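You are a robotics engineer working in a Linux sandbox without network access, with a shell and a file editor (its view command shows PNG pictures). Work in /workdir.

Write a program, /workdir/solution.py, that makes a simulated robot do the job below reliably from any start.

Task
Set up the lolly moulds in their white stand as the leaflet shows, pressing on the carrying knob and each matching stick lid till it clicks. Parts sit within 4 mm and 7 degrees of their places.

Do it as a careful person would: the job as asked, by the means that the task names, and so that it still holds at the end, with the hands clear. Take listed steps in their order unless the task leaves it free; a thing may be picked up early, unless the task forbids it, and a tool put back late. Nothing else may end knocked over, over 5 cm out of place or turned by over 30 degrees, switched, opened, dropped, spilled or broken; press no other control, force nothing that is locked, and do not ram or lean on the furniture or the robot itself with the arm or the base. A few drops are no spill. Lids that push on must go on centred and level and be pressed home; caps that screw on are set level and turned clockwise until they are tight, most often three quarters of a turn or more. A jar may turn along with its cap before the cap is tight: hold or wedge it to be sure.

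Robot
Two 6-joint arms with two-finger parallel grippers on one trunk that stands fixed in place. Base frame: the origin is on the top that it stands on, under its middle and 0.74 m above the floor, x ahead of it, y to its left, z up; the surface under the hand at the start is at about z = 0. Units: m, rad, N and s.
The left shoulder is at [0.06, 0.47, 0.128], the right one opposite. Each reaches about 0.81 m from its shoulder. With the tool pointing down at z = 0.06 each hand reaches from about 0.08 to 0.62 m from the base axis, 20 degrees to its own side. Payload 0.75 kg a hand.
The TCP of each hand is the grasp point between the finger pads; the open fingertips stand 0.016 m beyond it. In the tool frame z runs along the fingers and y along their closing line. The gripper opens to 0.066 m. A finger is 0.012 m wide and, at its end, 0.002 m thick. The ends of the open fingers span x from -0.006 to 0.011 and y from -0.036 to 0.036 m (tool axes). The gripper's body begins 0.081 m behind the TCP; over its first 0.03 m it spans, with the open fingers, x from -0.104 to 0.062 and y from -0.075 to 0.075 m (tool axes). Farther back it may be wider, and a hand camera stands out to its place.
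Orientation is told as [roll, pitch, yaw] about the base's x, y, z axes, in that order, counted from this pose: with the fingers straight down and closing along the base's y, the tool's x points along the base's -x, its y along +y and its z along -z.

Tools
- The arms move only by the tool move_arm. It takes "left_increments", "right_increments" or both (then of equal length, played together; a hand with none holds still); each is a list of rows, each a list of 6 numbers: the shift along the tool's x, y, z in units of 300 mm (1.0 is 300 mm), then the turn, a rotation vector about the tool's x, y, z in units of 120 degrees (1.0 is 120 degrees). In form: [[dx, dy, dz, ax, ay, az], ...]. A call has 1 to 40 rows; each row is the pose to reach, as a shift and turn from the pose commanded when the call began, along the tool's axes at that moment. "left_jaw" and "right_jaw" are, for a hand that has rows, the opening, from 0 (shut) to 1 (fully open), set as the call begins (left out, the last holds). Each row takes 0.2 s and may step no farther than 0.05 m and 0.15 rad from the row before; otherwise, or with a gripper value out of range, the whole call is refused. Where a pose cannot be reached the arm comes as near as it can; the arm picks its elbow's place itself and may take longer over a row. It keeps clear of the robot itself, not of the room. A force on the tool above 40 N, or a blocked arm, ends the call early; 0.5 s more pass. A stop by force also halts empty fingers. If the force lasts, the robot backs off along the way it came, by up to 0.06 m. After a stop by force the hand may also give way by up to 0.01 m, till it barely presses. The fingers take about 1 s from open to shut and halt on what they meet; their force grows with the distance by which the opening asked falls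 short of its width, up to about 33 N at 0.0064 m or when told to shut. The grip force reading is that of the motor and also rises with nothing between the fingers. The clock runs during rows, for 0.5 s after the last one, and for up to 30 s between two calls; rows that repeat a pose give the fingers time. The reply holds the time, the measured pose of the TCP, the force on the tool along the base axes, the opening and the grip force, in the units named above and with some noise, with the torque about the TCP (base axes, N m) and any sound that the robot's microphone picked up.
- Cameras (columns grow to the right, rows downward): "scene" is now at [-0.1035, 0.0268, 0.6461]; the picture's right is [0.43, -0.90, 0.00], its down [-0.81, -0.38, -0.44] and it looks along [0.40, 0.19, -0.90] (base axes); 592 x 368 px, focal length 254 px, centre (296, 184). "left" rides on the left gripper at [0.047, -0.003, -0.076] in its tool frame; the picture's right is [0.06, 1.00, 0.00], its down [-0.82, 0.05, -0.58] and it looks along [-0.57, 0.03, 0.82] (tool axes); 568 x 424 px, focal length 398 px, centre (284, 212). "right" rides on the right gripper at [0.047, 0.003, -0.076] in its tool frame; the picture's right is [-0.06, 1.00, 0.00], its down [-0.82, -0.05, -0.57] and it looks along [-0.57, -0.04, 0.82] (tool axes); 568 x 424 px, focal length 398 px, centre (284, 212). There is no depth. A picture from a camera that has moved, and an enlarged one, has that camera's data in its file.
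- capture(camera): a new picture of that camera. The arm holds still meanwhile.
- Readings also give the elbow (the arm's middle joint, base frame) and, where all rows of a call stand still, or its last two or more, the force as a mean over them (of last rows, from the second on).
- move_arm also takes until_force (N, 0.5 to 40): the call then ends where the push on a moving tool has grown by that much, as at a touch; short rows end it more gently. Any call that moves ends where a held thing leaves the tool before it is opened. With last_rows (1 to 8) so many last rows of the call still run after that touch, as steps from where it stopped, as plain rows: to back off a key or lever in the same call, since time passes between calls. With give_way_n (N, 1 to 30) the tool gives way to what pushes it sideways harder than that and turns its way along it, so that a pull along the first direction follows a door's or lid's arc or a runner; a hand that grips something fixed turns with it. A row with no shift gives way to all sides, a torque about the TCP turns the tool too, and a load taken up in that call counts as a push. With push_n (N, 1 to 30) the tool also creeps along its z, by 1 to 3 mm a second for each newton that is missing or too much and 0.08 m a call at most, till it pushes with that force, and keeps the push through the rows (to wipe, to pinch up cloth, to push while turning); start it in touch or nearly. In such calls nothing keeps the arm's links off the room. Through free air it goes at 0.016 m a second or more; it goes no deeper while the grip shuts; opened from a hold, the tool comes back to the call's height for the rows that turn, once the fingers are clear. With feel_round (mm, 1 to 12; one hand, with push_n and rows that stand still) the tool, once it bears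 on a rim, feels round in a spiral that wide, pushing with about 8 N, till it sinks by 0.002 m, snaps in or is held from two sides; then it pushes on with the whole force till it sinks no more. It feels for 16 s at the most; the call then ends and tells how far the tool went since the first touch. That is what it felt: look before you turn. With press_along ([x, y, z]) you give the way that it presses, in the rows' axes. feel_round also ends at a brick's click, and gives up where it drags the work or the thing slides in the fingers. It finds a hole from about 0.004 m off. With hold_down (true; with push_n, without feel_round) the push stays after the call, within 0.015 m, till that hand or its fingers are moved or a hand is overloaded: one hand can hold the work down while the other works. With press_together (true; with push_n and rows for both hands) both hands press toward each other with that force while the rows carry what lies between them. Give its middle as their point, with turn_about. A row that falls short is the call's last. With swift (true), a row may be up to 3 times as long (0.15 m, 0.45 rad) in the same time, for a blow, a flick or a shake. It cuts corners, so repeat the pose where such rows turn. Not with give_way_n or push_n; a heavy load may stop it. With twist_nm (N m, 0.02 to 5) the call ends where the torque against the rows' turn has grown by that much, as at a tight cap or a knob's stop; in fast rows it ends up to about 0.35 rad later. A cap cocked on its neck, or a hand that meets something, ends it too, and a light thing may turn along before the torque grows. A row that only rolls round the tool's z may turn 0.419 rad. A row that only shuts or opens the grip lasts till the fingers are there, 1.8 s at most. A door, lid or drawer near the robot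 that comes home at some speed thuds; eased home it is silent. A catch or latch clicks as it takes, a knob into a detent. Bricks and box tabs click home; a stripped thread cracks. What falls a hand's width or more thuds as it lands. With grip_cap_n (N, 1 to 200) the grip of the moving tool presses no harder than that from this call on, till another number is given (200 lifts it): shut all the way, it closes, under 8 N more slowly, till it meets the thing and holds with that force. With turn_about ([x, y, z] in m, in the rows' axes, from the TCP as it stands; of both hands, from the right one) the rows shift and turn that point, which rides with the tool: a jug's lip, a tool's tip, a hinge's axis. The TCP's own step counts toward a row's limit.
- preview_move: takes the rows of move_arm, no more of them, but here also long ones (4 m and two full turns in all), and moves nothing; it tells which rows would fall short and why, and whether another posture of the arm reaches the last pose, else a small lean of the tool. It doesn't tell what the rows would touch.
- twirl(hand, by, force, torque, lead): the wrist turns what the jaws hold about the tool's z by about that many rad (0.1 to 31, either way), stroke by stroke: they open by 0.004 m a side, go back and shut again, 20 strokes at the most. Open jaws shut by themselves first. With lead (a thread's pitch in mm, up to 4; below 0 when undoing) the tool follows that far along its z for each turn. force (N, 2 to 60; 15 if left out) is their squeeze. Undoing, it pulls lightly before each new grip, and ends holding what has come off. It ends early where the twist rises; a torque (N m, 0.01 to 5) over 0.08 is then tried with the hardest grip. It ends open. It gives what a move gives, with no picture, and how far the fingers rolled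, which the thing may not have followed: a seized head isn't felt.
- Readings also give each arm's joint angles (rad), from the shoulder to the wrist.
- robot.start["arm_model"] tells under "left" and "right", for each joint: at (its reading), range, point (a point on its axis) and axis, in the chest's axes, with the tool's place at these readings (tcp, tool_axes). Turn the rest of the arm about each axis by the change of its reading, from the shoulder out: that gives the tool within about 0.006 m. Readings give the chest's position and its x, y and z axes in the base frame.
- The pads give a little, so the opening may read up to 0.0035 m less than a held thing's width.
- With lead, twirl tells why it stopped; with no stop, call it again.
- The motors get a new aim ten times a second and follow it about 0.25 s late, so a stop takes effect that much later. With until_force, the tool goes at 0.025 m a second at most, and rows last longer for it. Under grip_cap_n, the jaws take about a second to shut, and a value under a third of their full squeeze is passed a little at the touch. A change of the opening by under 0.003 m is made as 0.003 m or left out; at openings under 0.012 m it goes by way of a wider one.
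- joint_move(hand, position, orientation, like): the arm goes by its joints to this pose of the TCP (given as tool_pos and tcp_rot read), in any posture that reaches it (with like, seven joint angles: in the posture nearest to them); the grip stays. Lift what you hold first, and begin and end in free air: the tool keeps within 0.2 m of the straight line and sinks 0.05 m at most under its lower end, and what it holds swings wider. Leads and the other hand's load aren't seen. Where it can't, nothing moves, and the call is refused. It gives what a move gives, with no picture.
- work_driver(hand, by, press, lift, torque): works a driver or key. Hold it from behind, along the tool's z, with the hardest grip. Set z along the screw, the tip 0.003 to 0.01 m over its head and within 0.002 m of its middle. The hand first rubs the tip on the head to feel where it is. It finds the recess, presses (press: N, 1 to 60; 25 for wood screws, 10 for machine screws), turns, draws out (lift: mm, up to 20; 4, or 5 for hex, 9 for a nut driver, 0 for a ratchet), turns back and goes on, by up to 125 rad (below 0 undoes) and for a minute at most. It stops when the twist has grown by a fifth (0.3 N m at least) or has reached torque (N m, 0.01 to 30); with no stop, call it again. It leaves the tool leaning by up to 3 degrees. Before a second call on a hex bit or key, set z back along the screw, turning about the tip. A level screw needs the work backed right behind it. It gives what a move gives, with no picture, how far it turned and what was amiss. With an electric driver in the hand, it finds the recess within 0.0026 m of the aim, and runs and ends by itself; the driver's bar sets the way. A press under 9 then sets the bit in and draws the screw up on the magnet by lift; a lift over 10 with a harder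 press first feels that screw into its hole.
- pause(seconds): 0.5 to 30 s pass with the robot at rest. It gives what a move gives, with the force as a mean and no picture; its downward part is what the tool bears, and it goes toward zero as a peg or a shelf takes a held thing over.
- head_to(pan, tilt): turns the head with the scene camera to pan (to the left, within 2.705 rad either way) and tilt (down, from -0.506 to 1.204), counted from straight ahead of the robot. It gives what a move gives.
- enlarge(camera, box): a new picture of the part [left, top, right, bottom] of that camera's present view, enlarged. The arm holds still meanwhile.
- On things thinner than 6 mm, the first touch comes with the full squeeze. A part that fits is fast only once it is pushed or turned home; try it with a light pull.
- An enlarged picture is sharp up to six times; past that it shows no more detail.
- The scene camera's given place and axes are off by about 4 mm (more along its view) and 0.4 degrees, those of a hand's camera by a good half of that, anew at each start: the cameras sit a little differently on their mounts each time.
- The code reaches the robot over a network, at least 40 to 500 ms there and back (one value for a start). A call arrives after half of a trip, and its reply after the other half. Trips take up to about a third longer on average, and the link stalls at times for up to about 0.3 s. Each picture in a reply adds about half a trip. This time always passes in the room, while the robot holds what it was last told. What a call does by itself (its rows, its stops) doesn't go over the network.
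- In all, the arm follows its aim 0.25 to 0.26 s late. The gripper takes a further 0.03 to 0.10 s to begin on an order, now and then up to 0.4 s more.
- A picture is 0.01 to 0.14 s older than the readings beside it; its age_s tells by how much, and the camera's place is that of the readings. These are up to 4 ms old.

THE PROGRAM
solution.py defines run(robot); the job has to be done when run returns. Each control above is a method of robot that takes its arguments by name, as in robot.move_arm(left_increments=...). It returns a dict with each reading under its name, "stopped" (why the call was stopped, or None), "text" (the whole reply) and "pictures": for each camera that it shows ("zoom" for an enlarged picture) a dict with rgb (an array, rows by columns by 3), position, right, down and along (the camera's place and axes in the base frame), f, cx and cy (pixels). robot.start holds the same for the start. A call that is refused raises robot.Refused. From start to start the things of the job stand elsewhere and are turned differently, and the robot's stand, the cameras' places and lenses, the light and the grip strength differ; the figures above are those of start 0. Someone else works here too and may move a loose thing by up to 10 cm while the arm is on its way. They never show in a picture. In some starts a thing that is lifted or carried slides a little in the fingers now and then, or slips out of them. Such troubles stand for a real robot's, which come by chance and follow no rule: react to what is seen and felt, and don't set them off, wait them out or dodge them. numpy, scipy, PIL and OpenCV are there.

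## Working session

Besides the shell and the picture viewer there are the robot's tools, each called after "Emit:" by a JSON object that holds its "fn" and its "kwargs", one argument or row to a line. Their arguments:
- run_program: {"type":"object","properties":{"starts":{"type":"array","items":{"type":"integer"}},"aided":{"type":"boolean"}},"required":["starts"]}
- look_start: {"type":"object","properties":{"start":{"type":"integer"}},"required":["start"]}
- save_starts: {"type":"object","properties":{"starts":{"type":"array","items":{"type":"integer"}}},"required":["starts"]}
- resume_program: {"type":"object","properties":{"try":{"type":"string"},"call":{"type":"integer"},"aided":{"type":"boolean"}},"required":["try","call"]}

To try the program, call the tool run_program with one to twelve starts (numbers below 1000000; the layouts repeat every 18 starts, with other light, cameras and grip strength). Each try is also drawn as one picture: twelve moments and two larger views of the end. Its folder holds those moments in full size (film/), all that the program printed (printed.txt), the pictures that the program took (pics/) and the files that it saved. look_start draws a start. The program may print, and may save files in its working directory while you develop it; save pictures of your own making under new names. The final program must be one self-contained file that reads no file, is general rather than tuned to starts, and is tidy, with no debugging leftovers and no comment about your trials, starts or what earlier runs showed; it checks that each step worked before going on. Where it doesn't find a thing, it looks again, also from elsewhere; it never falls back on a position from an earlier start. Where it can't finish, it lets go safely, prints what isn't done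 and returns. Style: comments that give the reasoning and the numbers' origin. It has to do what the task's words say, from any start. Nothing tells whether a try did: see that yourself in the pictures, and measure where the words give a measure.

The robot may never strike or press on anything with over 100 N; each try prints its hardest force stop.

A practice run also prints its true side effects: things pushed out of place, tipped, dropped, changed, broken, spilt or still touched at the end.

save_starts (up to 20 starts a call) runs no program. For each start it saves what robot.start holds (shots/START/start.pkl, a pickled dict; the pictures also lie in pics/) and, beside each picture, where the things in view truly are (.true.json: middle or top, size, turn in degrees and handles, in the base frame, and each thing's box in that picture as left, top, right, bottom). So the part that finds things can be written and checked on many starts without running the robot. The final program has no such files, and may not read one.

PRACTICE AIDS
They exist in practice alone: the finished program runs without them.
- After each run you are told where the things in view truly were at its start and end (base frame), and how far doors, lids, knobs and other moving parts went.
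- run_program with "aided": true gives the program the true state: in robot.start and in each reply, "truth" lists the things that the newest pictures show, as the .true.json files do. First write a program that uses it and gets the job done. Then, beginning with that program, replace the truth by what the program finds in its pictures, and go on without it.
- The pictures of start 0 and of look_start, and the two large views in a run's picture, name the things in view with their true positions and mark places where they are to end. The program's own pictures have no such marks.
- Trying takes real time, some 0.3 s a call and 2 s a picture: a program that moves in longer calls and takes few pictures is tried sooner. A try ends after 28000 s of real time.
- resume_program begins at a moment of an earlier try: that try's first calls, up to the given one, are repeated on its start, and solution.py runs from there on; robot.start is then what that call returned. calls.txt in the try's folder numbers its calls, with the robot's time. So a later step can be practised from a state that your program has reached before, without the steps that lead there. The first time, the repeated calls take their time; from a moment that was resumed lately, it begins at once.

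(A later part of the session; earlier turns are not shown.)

```bash
cd /workdir && cat src/p8_arm.py
```

```text
# --------------------------------------------------------------------------------------
# Moving a soft arm. Goals are true joint angles; commands allow for offsets, sag and friction
# --------------------------------------------------------------------------------------

ROW_SHIFT, ROW_TURN, MOST_ROWS = 0.3, 120 * DEG, 40  # the units and the limit of move_arm
FAST, SLOW = 0.04, 0.008                             # m a row; a row takes 0.2 s

# A joint rests SAG per metre of the hand's leverage below its command, and trails a moving
# command by DRAG, plus DRAG_LOADED per metre of leverage (rad). These and the joints'
# STIFFNESS (N m a rad) are fitted to the arms' readings.
SAG = np.array([0, 38, 33, 88, 71, 0]) * 1e-3
DRAG = np.array([4.7, 0, 7.6, 1.6, 1.5, 3.9]) * 1e-3
DRAG_LOADED = np.array([0, 24, 0, 0, 0, 0]) * 1e-3
STIFFNESS = np.array([68, 195, 170, 39, 39, 20])


def leverage(side, q):
    tool, points, axes = chain(side, q)
    return -np.cross(axes, carry(tool, (0, 0, -0.11)) - points)[:, 2]


def trail(side, q, heading):
    """Reading less command, for joints that last moved in the directions 'heading'."""
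    arm = leverage(side, q)
    return SAG * arm - heading * (DRAG + DRAG_LOADED * np.abs(arm))


def row(aim, T):
    step = inv(aim) @ T
    return [float(value) for value in np.r_[step[:3, 3] / ROW_SHIFT, rotvec(step) / ROW_TURN]]


class Setback(Exception):
    """A step didn't work as meant; the job looks again and tries anew."""


class Arm:
    """aim: the pose last commanded, which rows count from. heading: the way each joint last
    moved. escape: where to draw back to if the present step goes wrong."""

    def __init__(self, robot, world, side, arms):
        self.robot, self.world, self.side, self.arms = robot, world, side, arms
        self.tool, self.heading = world.tools[side], np.zeros(6)
        self.grip, self.escape, self.clicked = None, None, False
        self.note(robot.start)
        self.aim = chain(side, self.command_for(self.q))[0]

    def note(self, reply):
        self.tool.read = solve_arm(self.side, read_pose(reply, self.side))
        self.force, self.gap = np.array(reply[self.side + "_force"]), reply[self.side + "_finger_gap"]
        self.world.set_gap(self.side, self.gap)

    @property
    def q(self):
        return self.tool.read + self.tool.offset

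    def pose(self):
        return self.tool.pose()

    def part(self):
        return next((thing for thing in self.world.known() if thing.carrier is self.tool), None)

    def grips(self):
        """Is the part between the pads? They give a little, and it may sit askew."""
        return -5 * MM < self.gap - self.grip.width < 5 * MM

    def send(self, poses, jaw=None, **options):
        """One call of move_arm, through commanded poses."""
        options[self.side + "_increments"] = [row(self.aim, T) for T in poses]
        if jaw is not None:
            options[self.side + "_jaw"] = float(np.clip(jaw / FULL_GAP, 0, 1))
        try:
            reply = self.robot.move_arm(**options)
        except self.robot.Refused as refusal:
            raise Setback(f"a move of the {self.side} arm was refused: {refusal}") from refusal
        for arm in self.arms.values():
            arm.note(reply)
        self.clicked |= any(word in str(reply.get("heard")) for word in ("snap", "click"))
        self.aim = poses[-1]
        if reply["stopped"]:
            self.aim, self.heading = read_pose(reply, self.side), np.zeros(6)
            raise Setback(f"the {self.side} arm was {reply['stopped']}")

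    def steer(self, commands, pace, rests=1, **options):
        """Sends rows that lead through commanded joint angles, and rows to come to rest in."""
        commands = [solve_arm(self.side, self.aim)] + commands
        fine = [chain(self.side, a + (b - a) * k / count)[0] for a, b in zip(commands, commands[1:])
                for count in [int(np.abs(b - a).max() / 0.01) + 1] for k in range(1, count + 1)]
        poses = [self.aim]
        for T, after in zip(fine, fine[1:]):
            distance, angle = apart(poses[-1], after)
            if distance > pace or angle > 3.3 * pace:
                poses.append(T)
        poses = poses[1:] + [fine[-1]] * (1 + rests)
        for first in range(0, len(poses), MOST_ROWS):
            self.send(poses[first:first + MOST_ROWS], **options)

    def nudge(self, step):
        """Changes the joints' commands by a step; those left at zero stay stuck where they are."""
        self.heading = np.where(step != 0, np.sign(step), self.heading)
        self.steer([solve_arm(self.side, self.aim) + step], SLOW / 2, rests=0)

    def command_for(self, q):
        read = q - self.tool.offset
        return read - trail(self.side, read, self.heading)

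    def follow(self, goals, pace=FAST, free=True, **options):
        """Moves through true joint angles. free: nothing will be touched, so what the arm
        ends short of its goal can be put down to its joints."""
        begin, commands = self.q, []
        for here, goal in zip([begin] + goals, goals):
            # Friction is taken up before a leg, so that all joints set off together.
            self.heading = np.where(np.abs(goal - here) > 0.0015, np.sign(goal - here), self.heading)
            commands += [self.command_for(here), self.command_for(goal)]
        self.steer(commands, pace, **options)
        if free:
            missed = np.where(np.abs(self.q - begin) > 0.002, 0.7, 0.5) * (self.q - goals[-1])
            self.aim = chain(self.side, commands[-1] + missed)[0]
        if np.abs(self.q - begin).max() > 0.3:
            self.world.drift(self.side)

    def travel(self, goal, gap=None):
        """Goes to true joint angles through free air."""
        if goal is None:
            raise Setback(f"the {self.side} arm can't reach")
        self.escape = None
        self.follow(route(self.world, self.side, self.q, goal, max(gap or 0, self.gap)), jaw=gap)

    def slide(self, *poses, pace=2 * SLOW, **options):
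        """Moves the tool in straight lines through true poses."""
        goals, here = [], self.pose()
        for T in poses:
            move = between(here, T)
            count = int(max(np.linalg.norm(move[:3]) / 0.02, np.linalg.norm(move[3:]) / 0.08)) + 1
            goals += [solve_arm(self.side, nudged(here, move * k / count)) for k in range(1, count + 1)]
            here = T
        if any(q is None for q in goals) or np.abs(np.diff([self.q] + goals, axis=0)).max() > 1.5:
            raise Setback(f"the {self.side} arm can't reach")
        self.follow(goals, pace, **options)

    def motions(self, point):
        """How each joint shifts and turns a point of the tool (tool axes)."""
        return lever(self.pose()[:3, :3] @ point) @ jacobian(self.side, self.q)

    def settle(self, T, point=(0, 0, 0), axis=None, within=1.0 * MM):
        """Brings a point (tool axes) onto the line along 'axis' through its place at pose T. The
        last of the error is left to the wrist. It sticks and slips by about 1 mm at the
        fingers, so each nudge is a fresh draw, and the demand eases as they go on."""
        axis = T[:3, 2] if axis is None else axis
        across = np.eye(3) - np.outer(axis, axis)
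        for attempt in range(9):
            miss, twist = carry(T, point) - carry(self.pose(), point), between(self.pose(), T)[3:]
            if attempt < 4 and (np.linalg.norm(miss) > 3.5 * MM or np.linalg.norm(twist) > 1.5 * DEG):
                self.slide(T, pace=SLOW)
            elif np.linalg.norm(across @ miss) > within * (1 + attempt / 8):
                J = self.motions(point)[:, 3:]
                # A degree of tilt counts as much as half a millimetre.
                step = np.linalg.lstsq(np.vstack([across @ J[:3], 0.03 * J[3:]]),
                                       np.r_[across @ miss, 0.03 * twist], rcond=None)[0]
                self.nudge(np.r_[0, 0, 0, 0.8 * step.clip(-0.03, 0.03)])
            else:
                break

    def wrist_step(self, point, move):
        """The step of the wrist's joints that shifts a point of the tool sideways without turning it."""
        J = self.motions(point)[:, 3:]
        return np.r_[0, 0, 0, np.linalg.solve(J[[0, 1, 5]], np.r_[move[:2], 0]).clip(-0.04, 0.04)]

    def sink(self, point, level, lag):
        """Lowers a point of the tool to a level by the shoulder alone, so that no other joint
        slips. False if it lands on something first: it then falls behind its command by 'lag'."""
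        rate, height, behind = self.motions(point)[2, 1], carry(self.pose(), point)[2], None
        slack = 2 * np.abs(trail(self.side, self.q, 1) - trail(self.side, self.q, 0))[1] * (self.heading[1] < 0)
        while height > level:
            if behind is not None and behind > lag:
                return False
            step = max(0.7 * (height - level), lag / 2)
            self.nudge((slack - step / rate) * np.eye(6)[1])
            before, height, slack = height, carry(self.pose(), point)[2], 0.0
            # What the first step falls short by may just be friction that wasn't taken up yet.
            short = step - (before - height)
            behind = min(short, 0) / 2 if behind is None or short < 0.4 * step else behind + short
        return True

    def jaws(self, gap, **options):
        self.send([self.aim] * 2, jaw=gap, **options)

    def press(self, T, point):
        """Pushes straight down at a point of the tool, harder and harder till it clicks, and
        keeps the tool turned as in T. A command that merely lay lower would bend the wrist, so
        each joint gets the lead that its share of the force needs. The robot stops at 40 N."""
        self.heading[:], righting = 0, np.zeros(3)
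        for force in range(10, 47, 4):
            if self.clicked or np.linalg.norm(self.force) > 33:
                break
            J, twist = self.motions(point), between(self.pose(), T)[3:]
            righting += 0.4 * twist
            self.steer([self.command_for(self.q) - J[2] * force / STIFFNESS
                        + np.linalg.solve(J, np.r_[0, 0, 0, righting + twist / 2])], SLOW, rests=2)

    def relax(self):
        """Takes all load off the tool, leaving it where it is."""
        self.heading[:] = 0
        self.steer([self.command_for(self.q)], SLOW)
```

```bash
cd /workdir && sed -n 1,270p src/p9_job.py
```

```text
# --------------------------------------------------------------------------------------
# The job
# --------------------------------------------------------------------------------------

# Tool places (x, y to the arm's own side, z, yaw) for the survey: higher than anything on the
# top, and turned different ways so that the joints' offsets can be told apart.
SURVEY = ((0.30, 0.32, 0.28, 0.0), (0.36, 0.11, 0.28, 1.0), (0.20, 0.15, 0.27, -1.2))
PARKED = (0.32, 0.45, 0.35, 0.0)
SQUEEZE = {mould_kind: 22, lid_kind: 200, knob_kind: 200}  # N; the moulds have thin walls

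INSETS = np.array([1.5, 1.5, 2.2, 2.2, 1.0, 3.0]) * MM  # how far from the sides a corner dips in, try by try
MOST_SETBACKS, MOST_CARRIES = 40, 5


def aloft(side, x, y, z, yaw):
    sign = 1 if side == "left" else -1
    outward = np.arctan2(sign * y - SHOULDER[side][1], x - SHOULDER[side][0])
    return solve_arm(side, pose(about_z(outward + sign * yaw) @ TOOL_DOWN, (x, sign * y, z)))


# height: how far above its seat a part meets the rim (stud, deck, mould). corner: of what goes
# in, in the part's axes. leans: across and along, enough to dip that corner by about 2 mm.
Entry = collections.namedtuple("Entry", "height corner leans")
ENTRY = {knob_kind: Entry(STUD_Z - DECK_Z, np.array([4.5, 4.5, 0]) * MM, (5 * DEG, 5 * DEG)),
         mould_kind: Entry(DECK_Z - FLOOR_Z, np.array([12, 24, 0]) * MM, (6 * DEG, 3 * DEG)),
         lid_kind: Entry(7 * MM, np.array([8, 20, -7]) * MM, (6.5 * DEG, 3 * DEG))}


class Dip:
    """The openings leave less play than the joints can aim to. So a part comes in leaning, dips
    one corner in, moves sideways till that corner meets the sides, and only then goes down."""

    def __init__(self, arm, step, seat, signs):
        self.arm, self.part, self.spin, self.seat = arm, arm.part(), step.spin, seat
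        self.height, corner, (across, along) = ENTRY[self.part.kind]
        self.corner, self.room = corner * (*signs, 1), corner[0] * across
        self.lean = shift(*self.corner) @ turn(Y, signs[0] * across) @ turn(X, -signs[1] * along) @ shift(*-self.corner)
        # The way from the middle of the opening to its sides. The knob has the hole, not the peg.
        self.way = np.array([*signs, 0]) * (-1 if self.part.kind is knob_kind else 1)

    def rim(self):
        return self.seat.level(self.height + self.corner[2])[2, 3]

    def tip(self, middle=False):
        """The corner, or the middle of the part's lower end, in the tool's axes."""
        return carry(self.part.T @ inv(self.spin), self.corner * (Z if middle else 1))

    def pose(self, height, inset=0.0):
        """The tool pose that has the corner at a height over the rim."""
        return self.seat.level(self.height + height) @ shift(*-inset * self.way) @ self.lean @ self.spin @ inv(self.part.T)

    def poised(self, inset):
        """The tool pose from which the shoulder alone, in 6 mm, brings the corner to the rim."""
        q = solve_arm(self.arm.side, self.pose(0, inset))
        if q is None:
            raise Setback(f"the {self.arm.side} arm can't reach")
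        q[1] += 6 * MM / self.arm.motions(self.tip())[2, 1]
        return chain(self.arm.side, q)[0]

    def sideways(self, distance):
        return self.arm.wrist_step(self.tip(), self.seat.level()[:3, :3] @ self.way * distance)

    def righted(self, depth):
        """The tool pose that has the part upright at a depth, its corner pushed on a little."""
        level = self.seat.level(self.height - depth)
        x, y, _ = carry(inv(level) @ self.arm.pose(), self.tip()) - self.corner + 1.5 * MM * self.way
        return level @ shift(x, y, 0) @ self.spin @ inv(self.part.T)

    def cost(self):
        """Leaning may strain the arm or bring it near a neighbour, and a wrist that isn't
        upright may lift the corner out again as it moves it sideways."""
        arm = self.arm
        q = solve_arm(arm.side, self.pose(-4 * MM))
        if q is None or np.abs(q - arm.q).max() > 1:
            return np.inf
        rise = arm.motions(self.tip())[2] @ self.sideways(4.5 * MM)
        return (3 * strain(q) + 5 * (reach(arm.side, self.pose(6 * MM)) is None) + max(rise, -rise / 4) / (0.5 * MM)
                + tightness(arm_clearance(arm.world, arm.side, q, arm.gap, (self.part,))))


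class Stuck(Exception):
    """The job can't be finished."""


class Job:
    def __init__(self, robot):
        self.robot, self.world, self.arms, self.tones = robot, World(robot.start), {}, {}
        for side in SHOULDER:
            self.arms[side] = Arm(robot, self.world, side, self.arms)
        self.steps, self.carries = [], 0

    # ---- looking ----

    def view_of(self, name, picture):
        view = View(picture, name, *self.tones.get(name, ()))
        view.live, self.tones[name] = True, (view.tone,)
        if name in self.arms:
            view.read = solve_arm(name, view.T @ inv(self.world.mounts[name]))
            view.gap = self.arms[name].gap
        return view

    def hand_view(self, side):
        return self.view_of(side, self.robot.capture(camera=side)["pictures"][side])

    def enlarged(self, box):
        return self.robot.enlarge(camera="scene", box=[int(edge) for edge in box])["pictures"]["zoom"]

    def panorama(self):
        """The head's whole view, pieced together from its enlarged quarters."""
        h, w = np.array(self.robot.start["pictures"]["scene"]["rgb"].shape[:2]) // 2
        tiles = [[self.enlarged((left, top, left + w, top + h)) for left in (0, w)] for top in (0, h)]
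        rgb = np.vstack([np.hstack([tile["rgb"] for tile in tiles_]) for tiles_ in tiles])
        return self.view_of("scene", {**tiles[0][0], "rgb": rgb})

    def close_up(self, point):
        """The head's view of a point, enlarged five times."""
        plain = self.robot.start["pictures"]["scene"]
        size = np.array(plain["rgb"].shape[1::-1])
        local = carry(inv(self.world.cameras["scene"].pose()), point)
        middle = (plain["cx"], plain["cy"]) + plain["f"] * local[:2] / local[2]
        corner = np.clip(middle - size / 10, 0, size - size // 5).astype(int)
        return self.view_of("scene", self.enlarged(np.r_[corner, corner + size // 5]))

    def look(self, view):
        """Measures all known things in the view, and forgets the loose ones that have gone."""
        world = self.world
        fits = world.observe(view, world.known())
        for thing in world.known():
            if thing not in fits and thing.carrier is None and world.refutes(view, thing):
                world.put(thing, None)
        return fits

    def confirm(self, arm, thing):
        """Makes sure that a thing is still where the hand is about to go."""
        def seen(fits):
            return any(other is thing or other.carrier is thing for other in fits)

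        if not seen(self.look(self.hand_view(arm.side))):
            if not (thing.placed() and seen(self.look(self.close_up(thing.middle())))):
                if thing.carrier is None:
                    self.world.put(thing, None)
                raise Setback(f"the {thing} isn't where it was")

    def lost(self):
        return [thing for thing in self.world.things if thing.T is None]

    def scan(self, view):
        self.look(view)
        self.world.search(view, rare=True)

    def find_lost(self):
        """Looks for what is lost: by the head, with the hands out of its way, then by the hands'
        cameras, first where it was and then all over the top."""
        self.scan(self.panorama())
        if self.lost():
            self.park()
            self.scan(self.panorama())
        for thing in self.lost():
            place = np.r_[thing.former[:2, 3], 0] if thing.former is not None else np.array([0.3, 0, 0])
            for side in sorted(self.arms, key=lambda side: np.linalg.norm(place - SHOULDER[side])):
                near = [next(vantages(self.world, side, place, 0.33, yaw), None) for yaw in (0, 1.5, -1.5)]
                for q in near + [aloft(side, *spot) for spot in SURVEY]:
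                    if thing.T is None and q is not None:
                        self.arms[side].travel(q)
                        self.scan(self.hand_view(side))
                self.park(side)

    def park(self, *sides):
        for side in sides or self.arms:
            goal = aloft(side, *PARKED)
            if np.abs(self.arms[side].q - goal).max() > 0.15:
                self.arms[side].travel(goal)

    def survey(self):
        world = self.world
        for side, arm in self.arms.items():
            # Nothing is known yet, so the hands first rise over everything.
            outward = unit((arm.pose()[:3, 3] - SHOULDER[side])[:2])
            x, y = SHOULDER[side][:2] + 0.3 * outward
            arm.follow([aloft(side, x, abs(y), 0.3, 0), aloft(side, *PARKED)])
        self.robot.head_to(pan=0.12, tilt=1.0)
        views = [self.panorama()]
        world.cameras["scene"].T = views[0].T
        for side, arm in self.arms.items():
            for place in SURVEY:
                arm.follow([aloft(side, *place)])
                views.append(self.hand_view(side))
            arm.follow([aloft(side, *PARKED)])
        reads = {side: arm.tool.read for side, arm in self.arms.items()}
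        for view in views:
            view.live = False
        world.search(views[0])
        world.calibrate(views)
        for view in views[1:]:
            world.search(view, views)
        world.enter(views[0])
        world.relief.leaflets, world.relief.walls = find_leaflets(views[0], world.known()), find_walls(views[0])
        for view in views:
            world.enter(view)
            world.relief.carve(view, world.known())
        for side, arm in self.arms.items():
            arm.tool.read = reads[side]

    # ---- handling ----

    def close_in(self, arm, part, G):
        """Brings the open fingers round the part, to G in its axes, looking again on the way."""
        arm.escape = arm.pose()
        arm.slide(back(part.pose() @ G, 0.033))
        self.look(self.hand_view(arm.side))
        if not part.placed():
            raise Setback(f"the {part} has gone")
        arm.settle(back(part.pose() @ G, 0.031), within=1.2 * MM)
        arm.slide(part.pose() @ G, pace=SLOW)
        arm.settle(part.pose() @ G, within=1.5 * MM)

    def shut(self, arm, part, grip):
        arm.grip = grip
        arm.jaws(0, grip_cap_n=SQUEEZE[part.kind])
        if not arm.grips():
            raise Setback(f"the fingers shut to {arm.gap / MM:.0f} mm on the {part}")

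    def close_on(self, arm, part, grip, G):
        """Shuts the fingers, which stand at G in the part's axes, and books the part as held."""
        self.shut(arm, part, grip)
        # The pads centre the part and turn its faces square to them.
        held = inv(arm.pose()) @ part.pose() @ G
        held = pose(turn(np.cross(held[:3, 1], Y))[:3, :3] @ held[:3, :3], held[:3, 3] * (1, 0, 1)) @ inv(grip.G)
        L = lever(held[:3, 3])
        doubt = variance((1.5 * MM, 0.3 * MM, 1.5 * MM), (1 * DEG, 2.5 * DEG, 1.5 * DEG))
        self.world.put(part, arm.pose() @ held, arm.tool, L @ doubt @ L.T)

    def check_hold(self, arm, watcher=None):
        """Measures the held part from its own hand and, if there is one, from the watching hand
        or head. True if it has slid far between the pads."""
        part = arm.part()
        if not arm.grips():
            raise Setback(f"the {part} has slipped from the {arm.side} hand")
        views, shares = [], []
        for name in (arm.side, watcher or "scene"):
            if watcher or min(shares, default=0) < 0.65:
                views.append(self.close_up(part.middle()) if name == "scene" else self.hand_view(name))
                shares.append(self.look(views[-1]).get(part, Fit(None)).share)
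        return min(shares) < 0.65 and self.world.regain(views, part)

    def let_go(self, arm):
        arm.escape = back(arm.pose(), 0.06)
        arm.jaws(arm.grip.gap(14 * MM))
        arm.grip = None
        arm.slide(arm.escape)
        arm.escape = None

    def pick(self, part, step):
        arm, planned = self.arms[step.side], part.pose()
        self.park(OTHER[step.side])
        arm.travel(reach(arm.side, back(planned @ step.G, step.far)), step.gap)
        part.failed.append((step.side, step.grip))  # till it has worked
        self.confirm(arm, part)
        distance, angle = apart(planned @ step.G, part.pose() @ step.G)
        if distance > 8 * MM or angle > 8 * DEG and part.kind is not knob_kind:
            raise Setback(f"the {part} has been moved")
        self.close_in(arm, part, step.G)
        self.close_on(arm, part, step.grip, step.G)
        moved = arm.pose() @ inv(planned @ step.G)
        arm.slide(*[moved @ T for T in step.out], free=False)
        arm.escape = None
        self.check_hold(arm)
        part.failed.pop()
```

```bash
cd /workdir && sed -n 270,510p src/p9_job.py; cat dev/hooks.py
```

```text
        part.failed.pop()

    def take_over(self, part, step):
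        taker, giver = self.arms[step.side], self.arms[OTHER[step.side]]
        self.park(taker.side)
        giver.travel(reach(giver.side, step.place @ inv(part.T)))
        if self.check_hold(giver):
            raise Setback(f"the {part} has slid")
        taker.travel(solve_arm(taker.side, back(part.pose() @ step.turned.G, HAND_BACK)), step.grip.gap())
        if self.check_hold(giver, taker.side):
            raise Setback(f"the {part} has slid")
        self.close_in(taker, part, step.turned.G)
        self.close_on(taker, part, step.grip, step.turned.G)
        taker.escape, giver.escape = None, back(giver.pose(), HAND_BACK)
        giver.jaws(giver.grip.gap())
        giver.grip = None
        giver.slide(giver.escape)
        giver.escape = None
        self.check_hold(taker, giver.side)

    def lay(self, arm):
        """Lays the held part on a free spot."""
        part = arm.part()
        T = laying(self.world, part, arm.side)
        if T is None:
            raise Stuck(f"no room to lay the {part} down")
        self.park(OTHER[arm.side])
        arm.travel(reach(arm.side, back(T, LOOK_BACKS[1])))
        arm.escape = arm.pose()
        arm.slide(T, pace=SLOW, free=False)
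        self.world.put(part, None)  # it may topple or roll, so it is sought afresh
        part.failed = []
        self.let_go(arm)

    def look_closely(self, arm):
        """Measures the held part and the stand together, from the hand and from the head."""
        self.check_hold(arm, "scene")
        if not self.world.stand.placed():
            raise Setback("the stand has gone")

    def enter(self, arm, step, seat):
        """Gets the lower end of the hovering part into its opening."""
        world, part = self.world, arm.part()
        entry, depth = ENTRY[part.kind].height, min(0.57 * ENTRY[part.kind].height, 7 * MM)
        dips = sorted((Dip(arm, step, seat, signs) for signs in itertools.product((1, -1), repeat=2)), key=Dip.cost)
        dips = [dip for dip in dips if dip.cost() < dips[0].cost() + 2.5] or dips
        for inset, dip in zip(INSETS, itertools.cycle(dips)):
            arm.slide(dip.poised(inset), pace=SLOW)
            self.look_closely(arm)
            arm.settle(dip.poised(inset), dip.tip(), unit(arm.motions(dip.tip())[:3, 1]), within=0.7 * MM)
            arm.sink(dip.tip(), dip.rim() - dip.room, lag=2 * MM)
            arm.nudge(dip.sideways(inset + 4.5 * MM))
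            entered = arm.sink(dip.tip(), dip.rim() - depth, lag=3 * MM)
            if not entered:  # it may be in, but wedged by its lean
                arm.slide(dip.righted(depth + 0.5 * MM), pace=SLOW / 2, free=False)
                entered = arm.sink(dip.tip(middle=True), dip.rim() - 3.5 * MM, lag=4 * MM)
            # The stand gives way to the push, and the part may have swung between the pads.
            world.loosen(world.stand, variance((2 * MM, 2 * MM, 0), (0, 0, 1 * DEG)))
            world.loosen(part, part.play() / 25)
            self.look_closely(arm)
            if entered and seat.height(part) < entry - min(0.1 * entry, 2 * MM):
                return
            arm.slide(dip.pose(11 * MM), pace=SLOW, free=False)
        raise Setback(f"the {part} doesn't find its opening")

    def put(self, part, step, seat):
        arm, world = self.arms[step.side], self.world

        def above(height):
            """The tool pose that holds the part upright over its seat."""
            return seat.level(height) @ step.spin @ inv(part.T)

        self.park(OTHER[step.side])
        hover = solve_arm(arm.side, above(HOVER[part.kind]))
        arm.travel(None if hover is None else raised(arm.side, hover))
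        self.confirm(arm, world.stand)
        arm.travel(solve_arm(arm.side, above(HOVER[part.kind])))
        self.look_closely(arm)
        arm.escape, arm.clicked = above(HOVER[part.kind]), False
        arm.settle(above(HOVER[part.kind]), part.T[:3, 3], Z, within=2.5 * MM)
        if part.kind is lid_kind:  # the stick goes in upright
            arm.slide(above(0.03), pace=SLOW)
        self.enter(arm, step, seat)

        # From here on the opening guides the part.
        arm.slide(above(step.short + (part.kind is mould_kind) * 1.5 * MM), pace=SLOW, free=False)
        world.loosen(world.stand, variance((1 * MM, 1 * MM, 0), (0, 0, 0.5 * DEG)))
        if part.kind is not mould_kind:
            arm.press(above(0), part.T[:3, 3])
            arm.relax()
            if not arm.clicked:
                raise Setback(f"the {part} doesn't click")
        else:
            world.loosen(part, part.play() / 25)
            self.look_closely(arm)
            if seat.height(part) > step.short + 8 * MM:
                raise Setback(f"the {part} is stuck in its slot")
        snug = variance(0.7 * MM, 1.5 * DEG if part.kind is mould_kind else 0.7 * DEG)
        world.put(part, seat.pose() @ step.spin, seat.base(), snug)
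        seat.part = part
        self.let_go(arm)
        self.look(self.hand_view(arm.side))

    def carry_stand(self, step):
        arm, stand, knob = self.arms[step.side], self.world.stand, self.world.knob
        self.carries += 1
        self.park(OTHER[step.side])
        arm.travel(reach(arm.side, back(knob.pose() @ step.G, LOOK_BACKS[1])), step.gap)
        self.confirm(arm, stand)
        self.close_in(arm, knob, step.G)
        self.shut(arm, knob, step.grip)
        T, arm.escape = arm.pose(), None
        try:
            arm.slide(shift(0, 0, 8 * MM) @ T, shift(*step.move + (0, 0, 8 * MM)) @ T, shift(*step.move) @ T,
                      pace=SLOW, free=False)
        finally:
            stand.T = shift(*(arm.pose() - T)[:2, 3], 0) @ stand.T
            self.world.loosen(stand, stand.play())
            self.let_go(arm)
        self.confirm(arm, stand)

    # ---- deciding ----

    def open_seats(self):
        return [seat for seats in self.steps for seat in seats if seat.part is None]

    def make_room(self, worth, wanted=()):
        """Carries the stand aside if that gains enough; True if it did."""
        if self.world.knob.seated() and self.carries < MOST_CARRIES:
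            for gain, move in better_places(self.world, self.open_seats(), wanted)[:25]:
                if gain > worth and (step := carrying(self.world, move)):
                    self.carry_stand(step)
                    return True
        return False

    def take(self, seats):
        """Picks up a part for one of the seats or, if none can go in yet, clears the way."""
        world = self.world
        if self.make_room(1.5):
            return
        loose, wanted, awkward = [thing for thing in world.known() if thing.loose()], [], []
        for seat in seats:
            parts = [part for part in loose if seat.suits(part)]
            seat.endings = endings_for(world, parts[0], seat.pose()) if parts else {}
            if not any(seat.endings.values()):
                wanted += [world.stand] * bool(parts)
                continue
            wanted += parts
            plans = [(sum(step.cost for step in steps), steps, part) for part in parts
                     if (steps := plan(world, part, seat.pose(), seat.endings))]
            for _, steps, part in sorted(plans, key=lambda option: option[0]):
                if steps[-1].action == "put":
                    return self.pick(part, steps[0])
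                awkward.append((part, steps[0]))
        if not wanted:
            raise Setback(f"no {seats[0]} is to be seen")
        if awkward:
            return self.pick(*awkward[0])
        if self.make_room(-1.0, wanted):
            return
        distances = {thing: min(other.shape.distance(carry(inv(other.pose()), thing.kind.skin)).min() for other in wanted)
                     for thing in loose if thing not in wanted}
        for thing in sorted(distances, key=distances.get):
            if distances[thing] < 0.08 and (steps := plan(world, thing, None, {})):
                self.pick(thing, steps[0])
                return self.lay(self.arms[steps[0].side])
        raise Stuck(f"the hands find no way to the {wanted[0]}")

    def pass_on(self, arm, seats):
        """Takes the held part one step nearer to its seat."""
        part = arm.part()
        seat = next((seat for seat in seats if seat.suits(part)), None)
        if seat is None or seat.tries >= 3:  # a new grip may do what this one couldn't
            if seat:
                seat.tries = 0
            return self.lay(arm)
        held = arm.side, Grip(inv(part.T), arm.grip.width, final=arm.grip.final)
        step = plan(self.world, part, seat.pose(), seat.endings, held)[1]
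        if step.action == "put":
            seat.tries += 1
            self.put(part, step, seat)
        elif step.action == "take":
            self.take_over(part, step)
        else:
            self.lay(arm)

    def recover(self):
        """Finds out what the hands still hold, and draws them back the way they came."""
        for arm in self.arms.values():
            if arm.part():
                arm.jaws(0)
                if not arm.grips():
                    self.world.put(arm.part(), None)
            if arm.grip and not arm.part():
                arm.jaws(max(arm.grip.gap(14 * MM), min(arm.gap + 8 * MM, FULL_GAP)))
                arm.grip = None
        for arm in sorted(self.arms.values(), key=lambda arm: arm.part() is not None):
            escape, arm.escape = arm.escape, None
            if escape is not None:
                arm.slide(escape, free=False)
            if arm.part():
                self.check_hold(arm)

    def advance(self):
        holding = [arm for arm in self.arms.values() if arm.part()]
        if not holding or not self.world.stand.placed():
            self.find_lost()
        if not self.world.stand.placed():
            raise Setback("the stand isn't to be seen")
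        self.steps = self.steps or leaflet_steps(self.world.stand)
        seats = next(filter(None, ([seat for seat in seats if seat.part is None] for seats in self.steps)))
        if holding:
            self.pass_on(holding[0], seats)
        else:
            self.take(seats)

    def work(self):
        self.survey()
        setbacks, upset = 0, False
        while not self.steps or self.open_seats():
            try:
                if upset:
                    self.recover()
                upset = False
                self.advance()
            except Setback as why:
                setbacks, upset = setbacks + 1, True
                if setbacks > MOST_SETBACKS:
                    raise Stuck(why) from why
        self.park()


def run(robot):
    try:
        Job(robot).work()
    except (Stuck, Setback) as why:
        print("Not done:", why)


# ======== development hooks (not part of the final program) ========
import pickle, time, traceback
np.set_printoptions(precision=1, suppress=True, linewidth=200)
_log = open('log.txt', 'w', buffering=1); _moves = []; _t0 = time.time(); _st = {'calls': 0}
def log(*a): print('[%d %.0fs]' % (_st['calls'], time.time() - _t0), *a, file=_log)
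def desc(st):
    g = st.grip; G = g.G; p = carry(G, [0.002, 0, 0.006]) * 1000
    return f"{st.action[0:2]}{st.side[0].upper()}(z{p[2]:.0f} w{g.width*1000:.0f} a{angle_between(G[:3,2],-Z)/DEG:.0f} c{st.cost:.1f}" + (f" out{len(st.out)}" if st.action == 'pick' and len(st.out) > 1 else '') + (f" s{st.short*1000:.0f}" if st.action == 'put' and st.short else '') + ')'
class _Robot:
    def __init__(s, r): s.r = r; s.start = r.start; s.Refused = r.Refused; s.truth = None
    def __getattr__(s, n):
        f = getattr(s.r, n)
        def g(**k):
            rep = f(**k); _st['calls'] += 1
            if rep.get('truth'): _st['truth'] = rep['truth']
            special = {a: b for a, b in k.items() if 'increments' not in a and a not in ('camera', 'box')}
            if n == 'move_arm':
                extra = [l for l in rep['text'].split('\n') if l.split(':')[0] not in rep and l.strip()]
                if rep['stopped'] or extra or 'heard' in rep:
                    side = 'left' if 'left_increments' in k else 'right'
                    log('   reply', rep['stopped'], 'F', np.array(rep[side + '_force']), {a: b for a, b in rep.items() if a not in s.start and 'mean' not in a and 'allow' not in a})
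            return rep
        return g
def _wrap(cls, name, before=None, after=None):
    f = getattr(cls, name)
    def g(self, *a, **k):
        c = before(self, *a, **k) if before else None
        r = f(self, *a, **k)
        if after: after(self, r, c, *a, **k)
        return r
    setattr(cls, name, g)
def _after_follow(arm, r, q0, goals, pace=FAST, free=True, **k):
    e = between(chain(arm.side, goals[-1])[0], arm.pose())
    if VERBOSE: log('     mv', arm.side[0], 'len %.0f' % (1000 * apart(chain(arm.side, q0)[0], chain(arm.side, goals[-1])[0])[0]), 'err', e[:3] * 1000, '%.1fdeg' % (np.linalg.norm(e[3:]) / DEG), 'F', arm.force)
_wrap(Arm, 'follow', lambda arm, *a, **k: arm.q.copy(), _after_follow)
def _rel(arm):
    part, seat = arm.part(), _st.get('seat')
    if part is None or seat is None: return ''
    S = seat.pose(); d = inv(S) @ part.pose()
    return f'at {d[:3,3]*1000} tilt {rotvec(d @ turn(Z, -yaw_of(d)))[:2]/DEG} yaw {((yaw_of(d)/DEG+90)%180-90):.1f}'
def _after_send(arm, r, c, poses, jaw=None, **k):
    if _st.get('press'): log('     press F', arm.force, _rel(arm), 'CLICK' if arm.clicked else '')
_wrap(Arm, 'send', None, _after_send)
_wrap(Arm, 'press', lambda arm, T, *a: (log('     before press', arm.force, _rel(arm), arm.clicked), _st.update(press=[T])), lambda *a: _st.update(press=None))
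def _tip(arm, point):
    part, seat = arm.part(), _st.get('seat'); e, c, _ = ENTRY[part.kind]
    p = carry(inv(seat.level(e + c[2])), carry(arm.pose(), point)); s = np.sign(p[:2])
    return np.r_[(c[:2] - np.abs(p[:2])), p[2]] * 1000
_wrap(Arm, 'sink', lambda arm, p, *a, **k: (_tip(arm, p), _st['calls']), lambda arm, r, c, p, *a, **k: log('   DIP' if k['lag'] < 0.0025 else '   SINK' if k['lag'] < 0.0035 else '   RIGHT', r, c[0], '->', _tip(arm, p), 'n', _st['calls'] - c[1], _rel(arm) if k['lag'] > 0.0025 else '', 'F', arm.force))
_wrap(Job, 'enter', lambda job, arm, *a: _st['calls'], lambda job, r, c, arm, *a: log('   ENTERED', arm.part(), _st['calls'] - c, _rel(arm)))
class _P(pickle.Pickler):
    def persistent_id(s, o): return _names.get(id(o))
class _U(pickle.Unpickler):
    def persistent_load(s, n): return _objs[n]
_objs = {n: o for n, o in globals().items() if isinstance(o, (Kind, Shape)) or isinstance(o, type) and o.__module__ == Job.__module__}
_objs.update({f'g{k.name}{i}': g for k in GRIPS for i, g in enumerate(GRIPS[k])}); _objs.update({f'f{s}': FINGERS[s] for s in FINGERS})
_names = {id(o): n for n, o in _objs.items()}
def _dump_job(job):
    _objs['robot'] = job.robot; _names[id(job.robot)] = 'robot'
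    h, job.world.relief.heights = job.world.relief.heights, None
    _P(open('j%04d.pkl' % _st['calls'], 'wb')).dump(job); job.world.relief.heights = h
_wrap(Job, 'advance', _dump_job)
RESUME = None
_wrap(Arm, 'jaws', None, lambda arm, r, c, gap, **k: log('     jaws', arm.side[0], gap, '-> %.1f' % (arm.gap * 1000)))
_wrap(World, 'regain', lambda w, v, t: t.T.copy(), lambda w, r, c, v, t: log('   regain', t, r, between(c, t.T)[:3] * 1000, between(c, t.T)[3:] / DEG))
_wrap(World, 'search', lambda w, *a, **k: [t for t in w.things if t.T is None], lambda w, r, c, v, *a, **k: c and v.live and log('   search', v.name, [(str(t), t.T is not None and (t.middle() * 1000).round()) for t in c]))
def _draw(v, world, fits):
    im = v.rgb.clip(0, 255).astype(np.uint8)
    for t in world.known():
        P, _, _, s = t.shape.outline(carry(inv(t.pose()), v.eye)); W = carry(t.pose(), P); ok = v.shows(W, 2)
        for u, w in v.project(W[ok]).astype(int): im[w, u - 1:u + 1] = (0, 255, 0) if t in fits else (255, 0, 0)
    cv2.imwrite('o%03d_%s.jpg' % (_st['calls'], v.name), im[:, :, ::-1])
def _after_look(job, fits, before, view, *a, **k):
    out = []
    for t, T in before.items():
        if t.T is None: out.append(f'{t} LOST'); continue
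        if not t.placed(): continue
        d = between(T, t.T)
        if isinstance(t.carrier, Tool) or t is _st.get('part') or (t in fits and not fits[t].stayed):
            out.append(f"{t}: " + (f"{fits[t].share:.2f} {'' if fits[t].stayed else 'MOVED'} {d[:3]*1000}{d[3:]/DEG}" if t in fits else 'unseen'))
    log('   look', view.name, len(fits), 'S' if job.world.stand in fits else '', '; '.join(out)); _draw(view, job.world, fits)
def _state(w): return dict(P=w.P.astype(np.float32), mounts=w.mounts, bodies=[(None if b.T is None else b.T.copy(), w.bodies.index(b.carrier) if b.carrier else None) for b in w.bodies], tools={s: (t.read.copy(), t.offset.copy()) for s, t in w.tools.items()}, leaflets=w.relief.leaflets)
def _before_look(job, view, *a, **k):
    if DUMP: pickle.dump(dict(world=_state(job.world), pic={**view.pic, 'rgb': cv2.imencode('.png', view.pic['rgb'])[1]}, tone=view.tone, name=view.name, read=getattr(view, 'read', None), gap=getattr(view, 'gap', None), part=job.world.things.index(_st['part']) if _st.get('part') else None), open('s%03d.pkl' % _st['calls'], 'wb'))
    return {t: t.T.copy() for t in job.world.known()}
_wrap(Job, 'look', _before_look, _after_look)
_wrap(Job, 'view_of', None, lambda job, v, c, name, pic: setattr(v, 'pic', pic))
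def _step(job, part, step, *a): _st['part'] = part; _st['seat'] = a[0] if a else None; log(str(part), desc(step), (part.middle() * 1000).round())
_wrap(Job, 'lay', lambda job, arm: log('LAY', arm.part()))
_wrap(Job, 'carry_stand', lambda job, st: log('CARRY', desc(st), st.move))
for _n in ('pick', 'take_over', 'put'): _wrap(Job, _n, _step)
_wrap(Job, 'survey', None, lambda job, r, c: pickle.dump(dict(world=_state(job.world), carved=job.world.relief.carved, leaflets=job.world.relief.leaflets, walls=job.world.relief.walls), open('survey.pkl', 'wb')))
_wrap(Job, 'survey', None, lambda job, r, c: log('survey: missing', [str(t) for t in job.world.things if t.T is None], *[job.world.tools[s].offset / DEG for s in SHOULDER], 'walls', job.world.relief.walls))
_init = Setback.__init__
def _sb(self, *a): _init(self, *a); _st['press'] = None; log('SETBACK', *a)
Setback.__init__ = _sb
VERBOSE = DUMP = True
_run = run
def run(robot):
    try:
        if RESUME:
            _objs['robot'] = _Robot(robot); _st['calls'] = int(RESUME[-8:-4]); job = _U(open(RESUME, 'rb')).load(); job.survey = lambda: None; Job.__getstate__ = lambda s: {k: v for k, v in s.__dict__.items() if k != 'survey'}
            globals()['Job'] = lambda r: job
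        _run(_Robot(robot))
    except Exception: traceback.print_exc(limit=-3); log(traceback.format_exc())
    finally: log('end')
```

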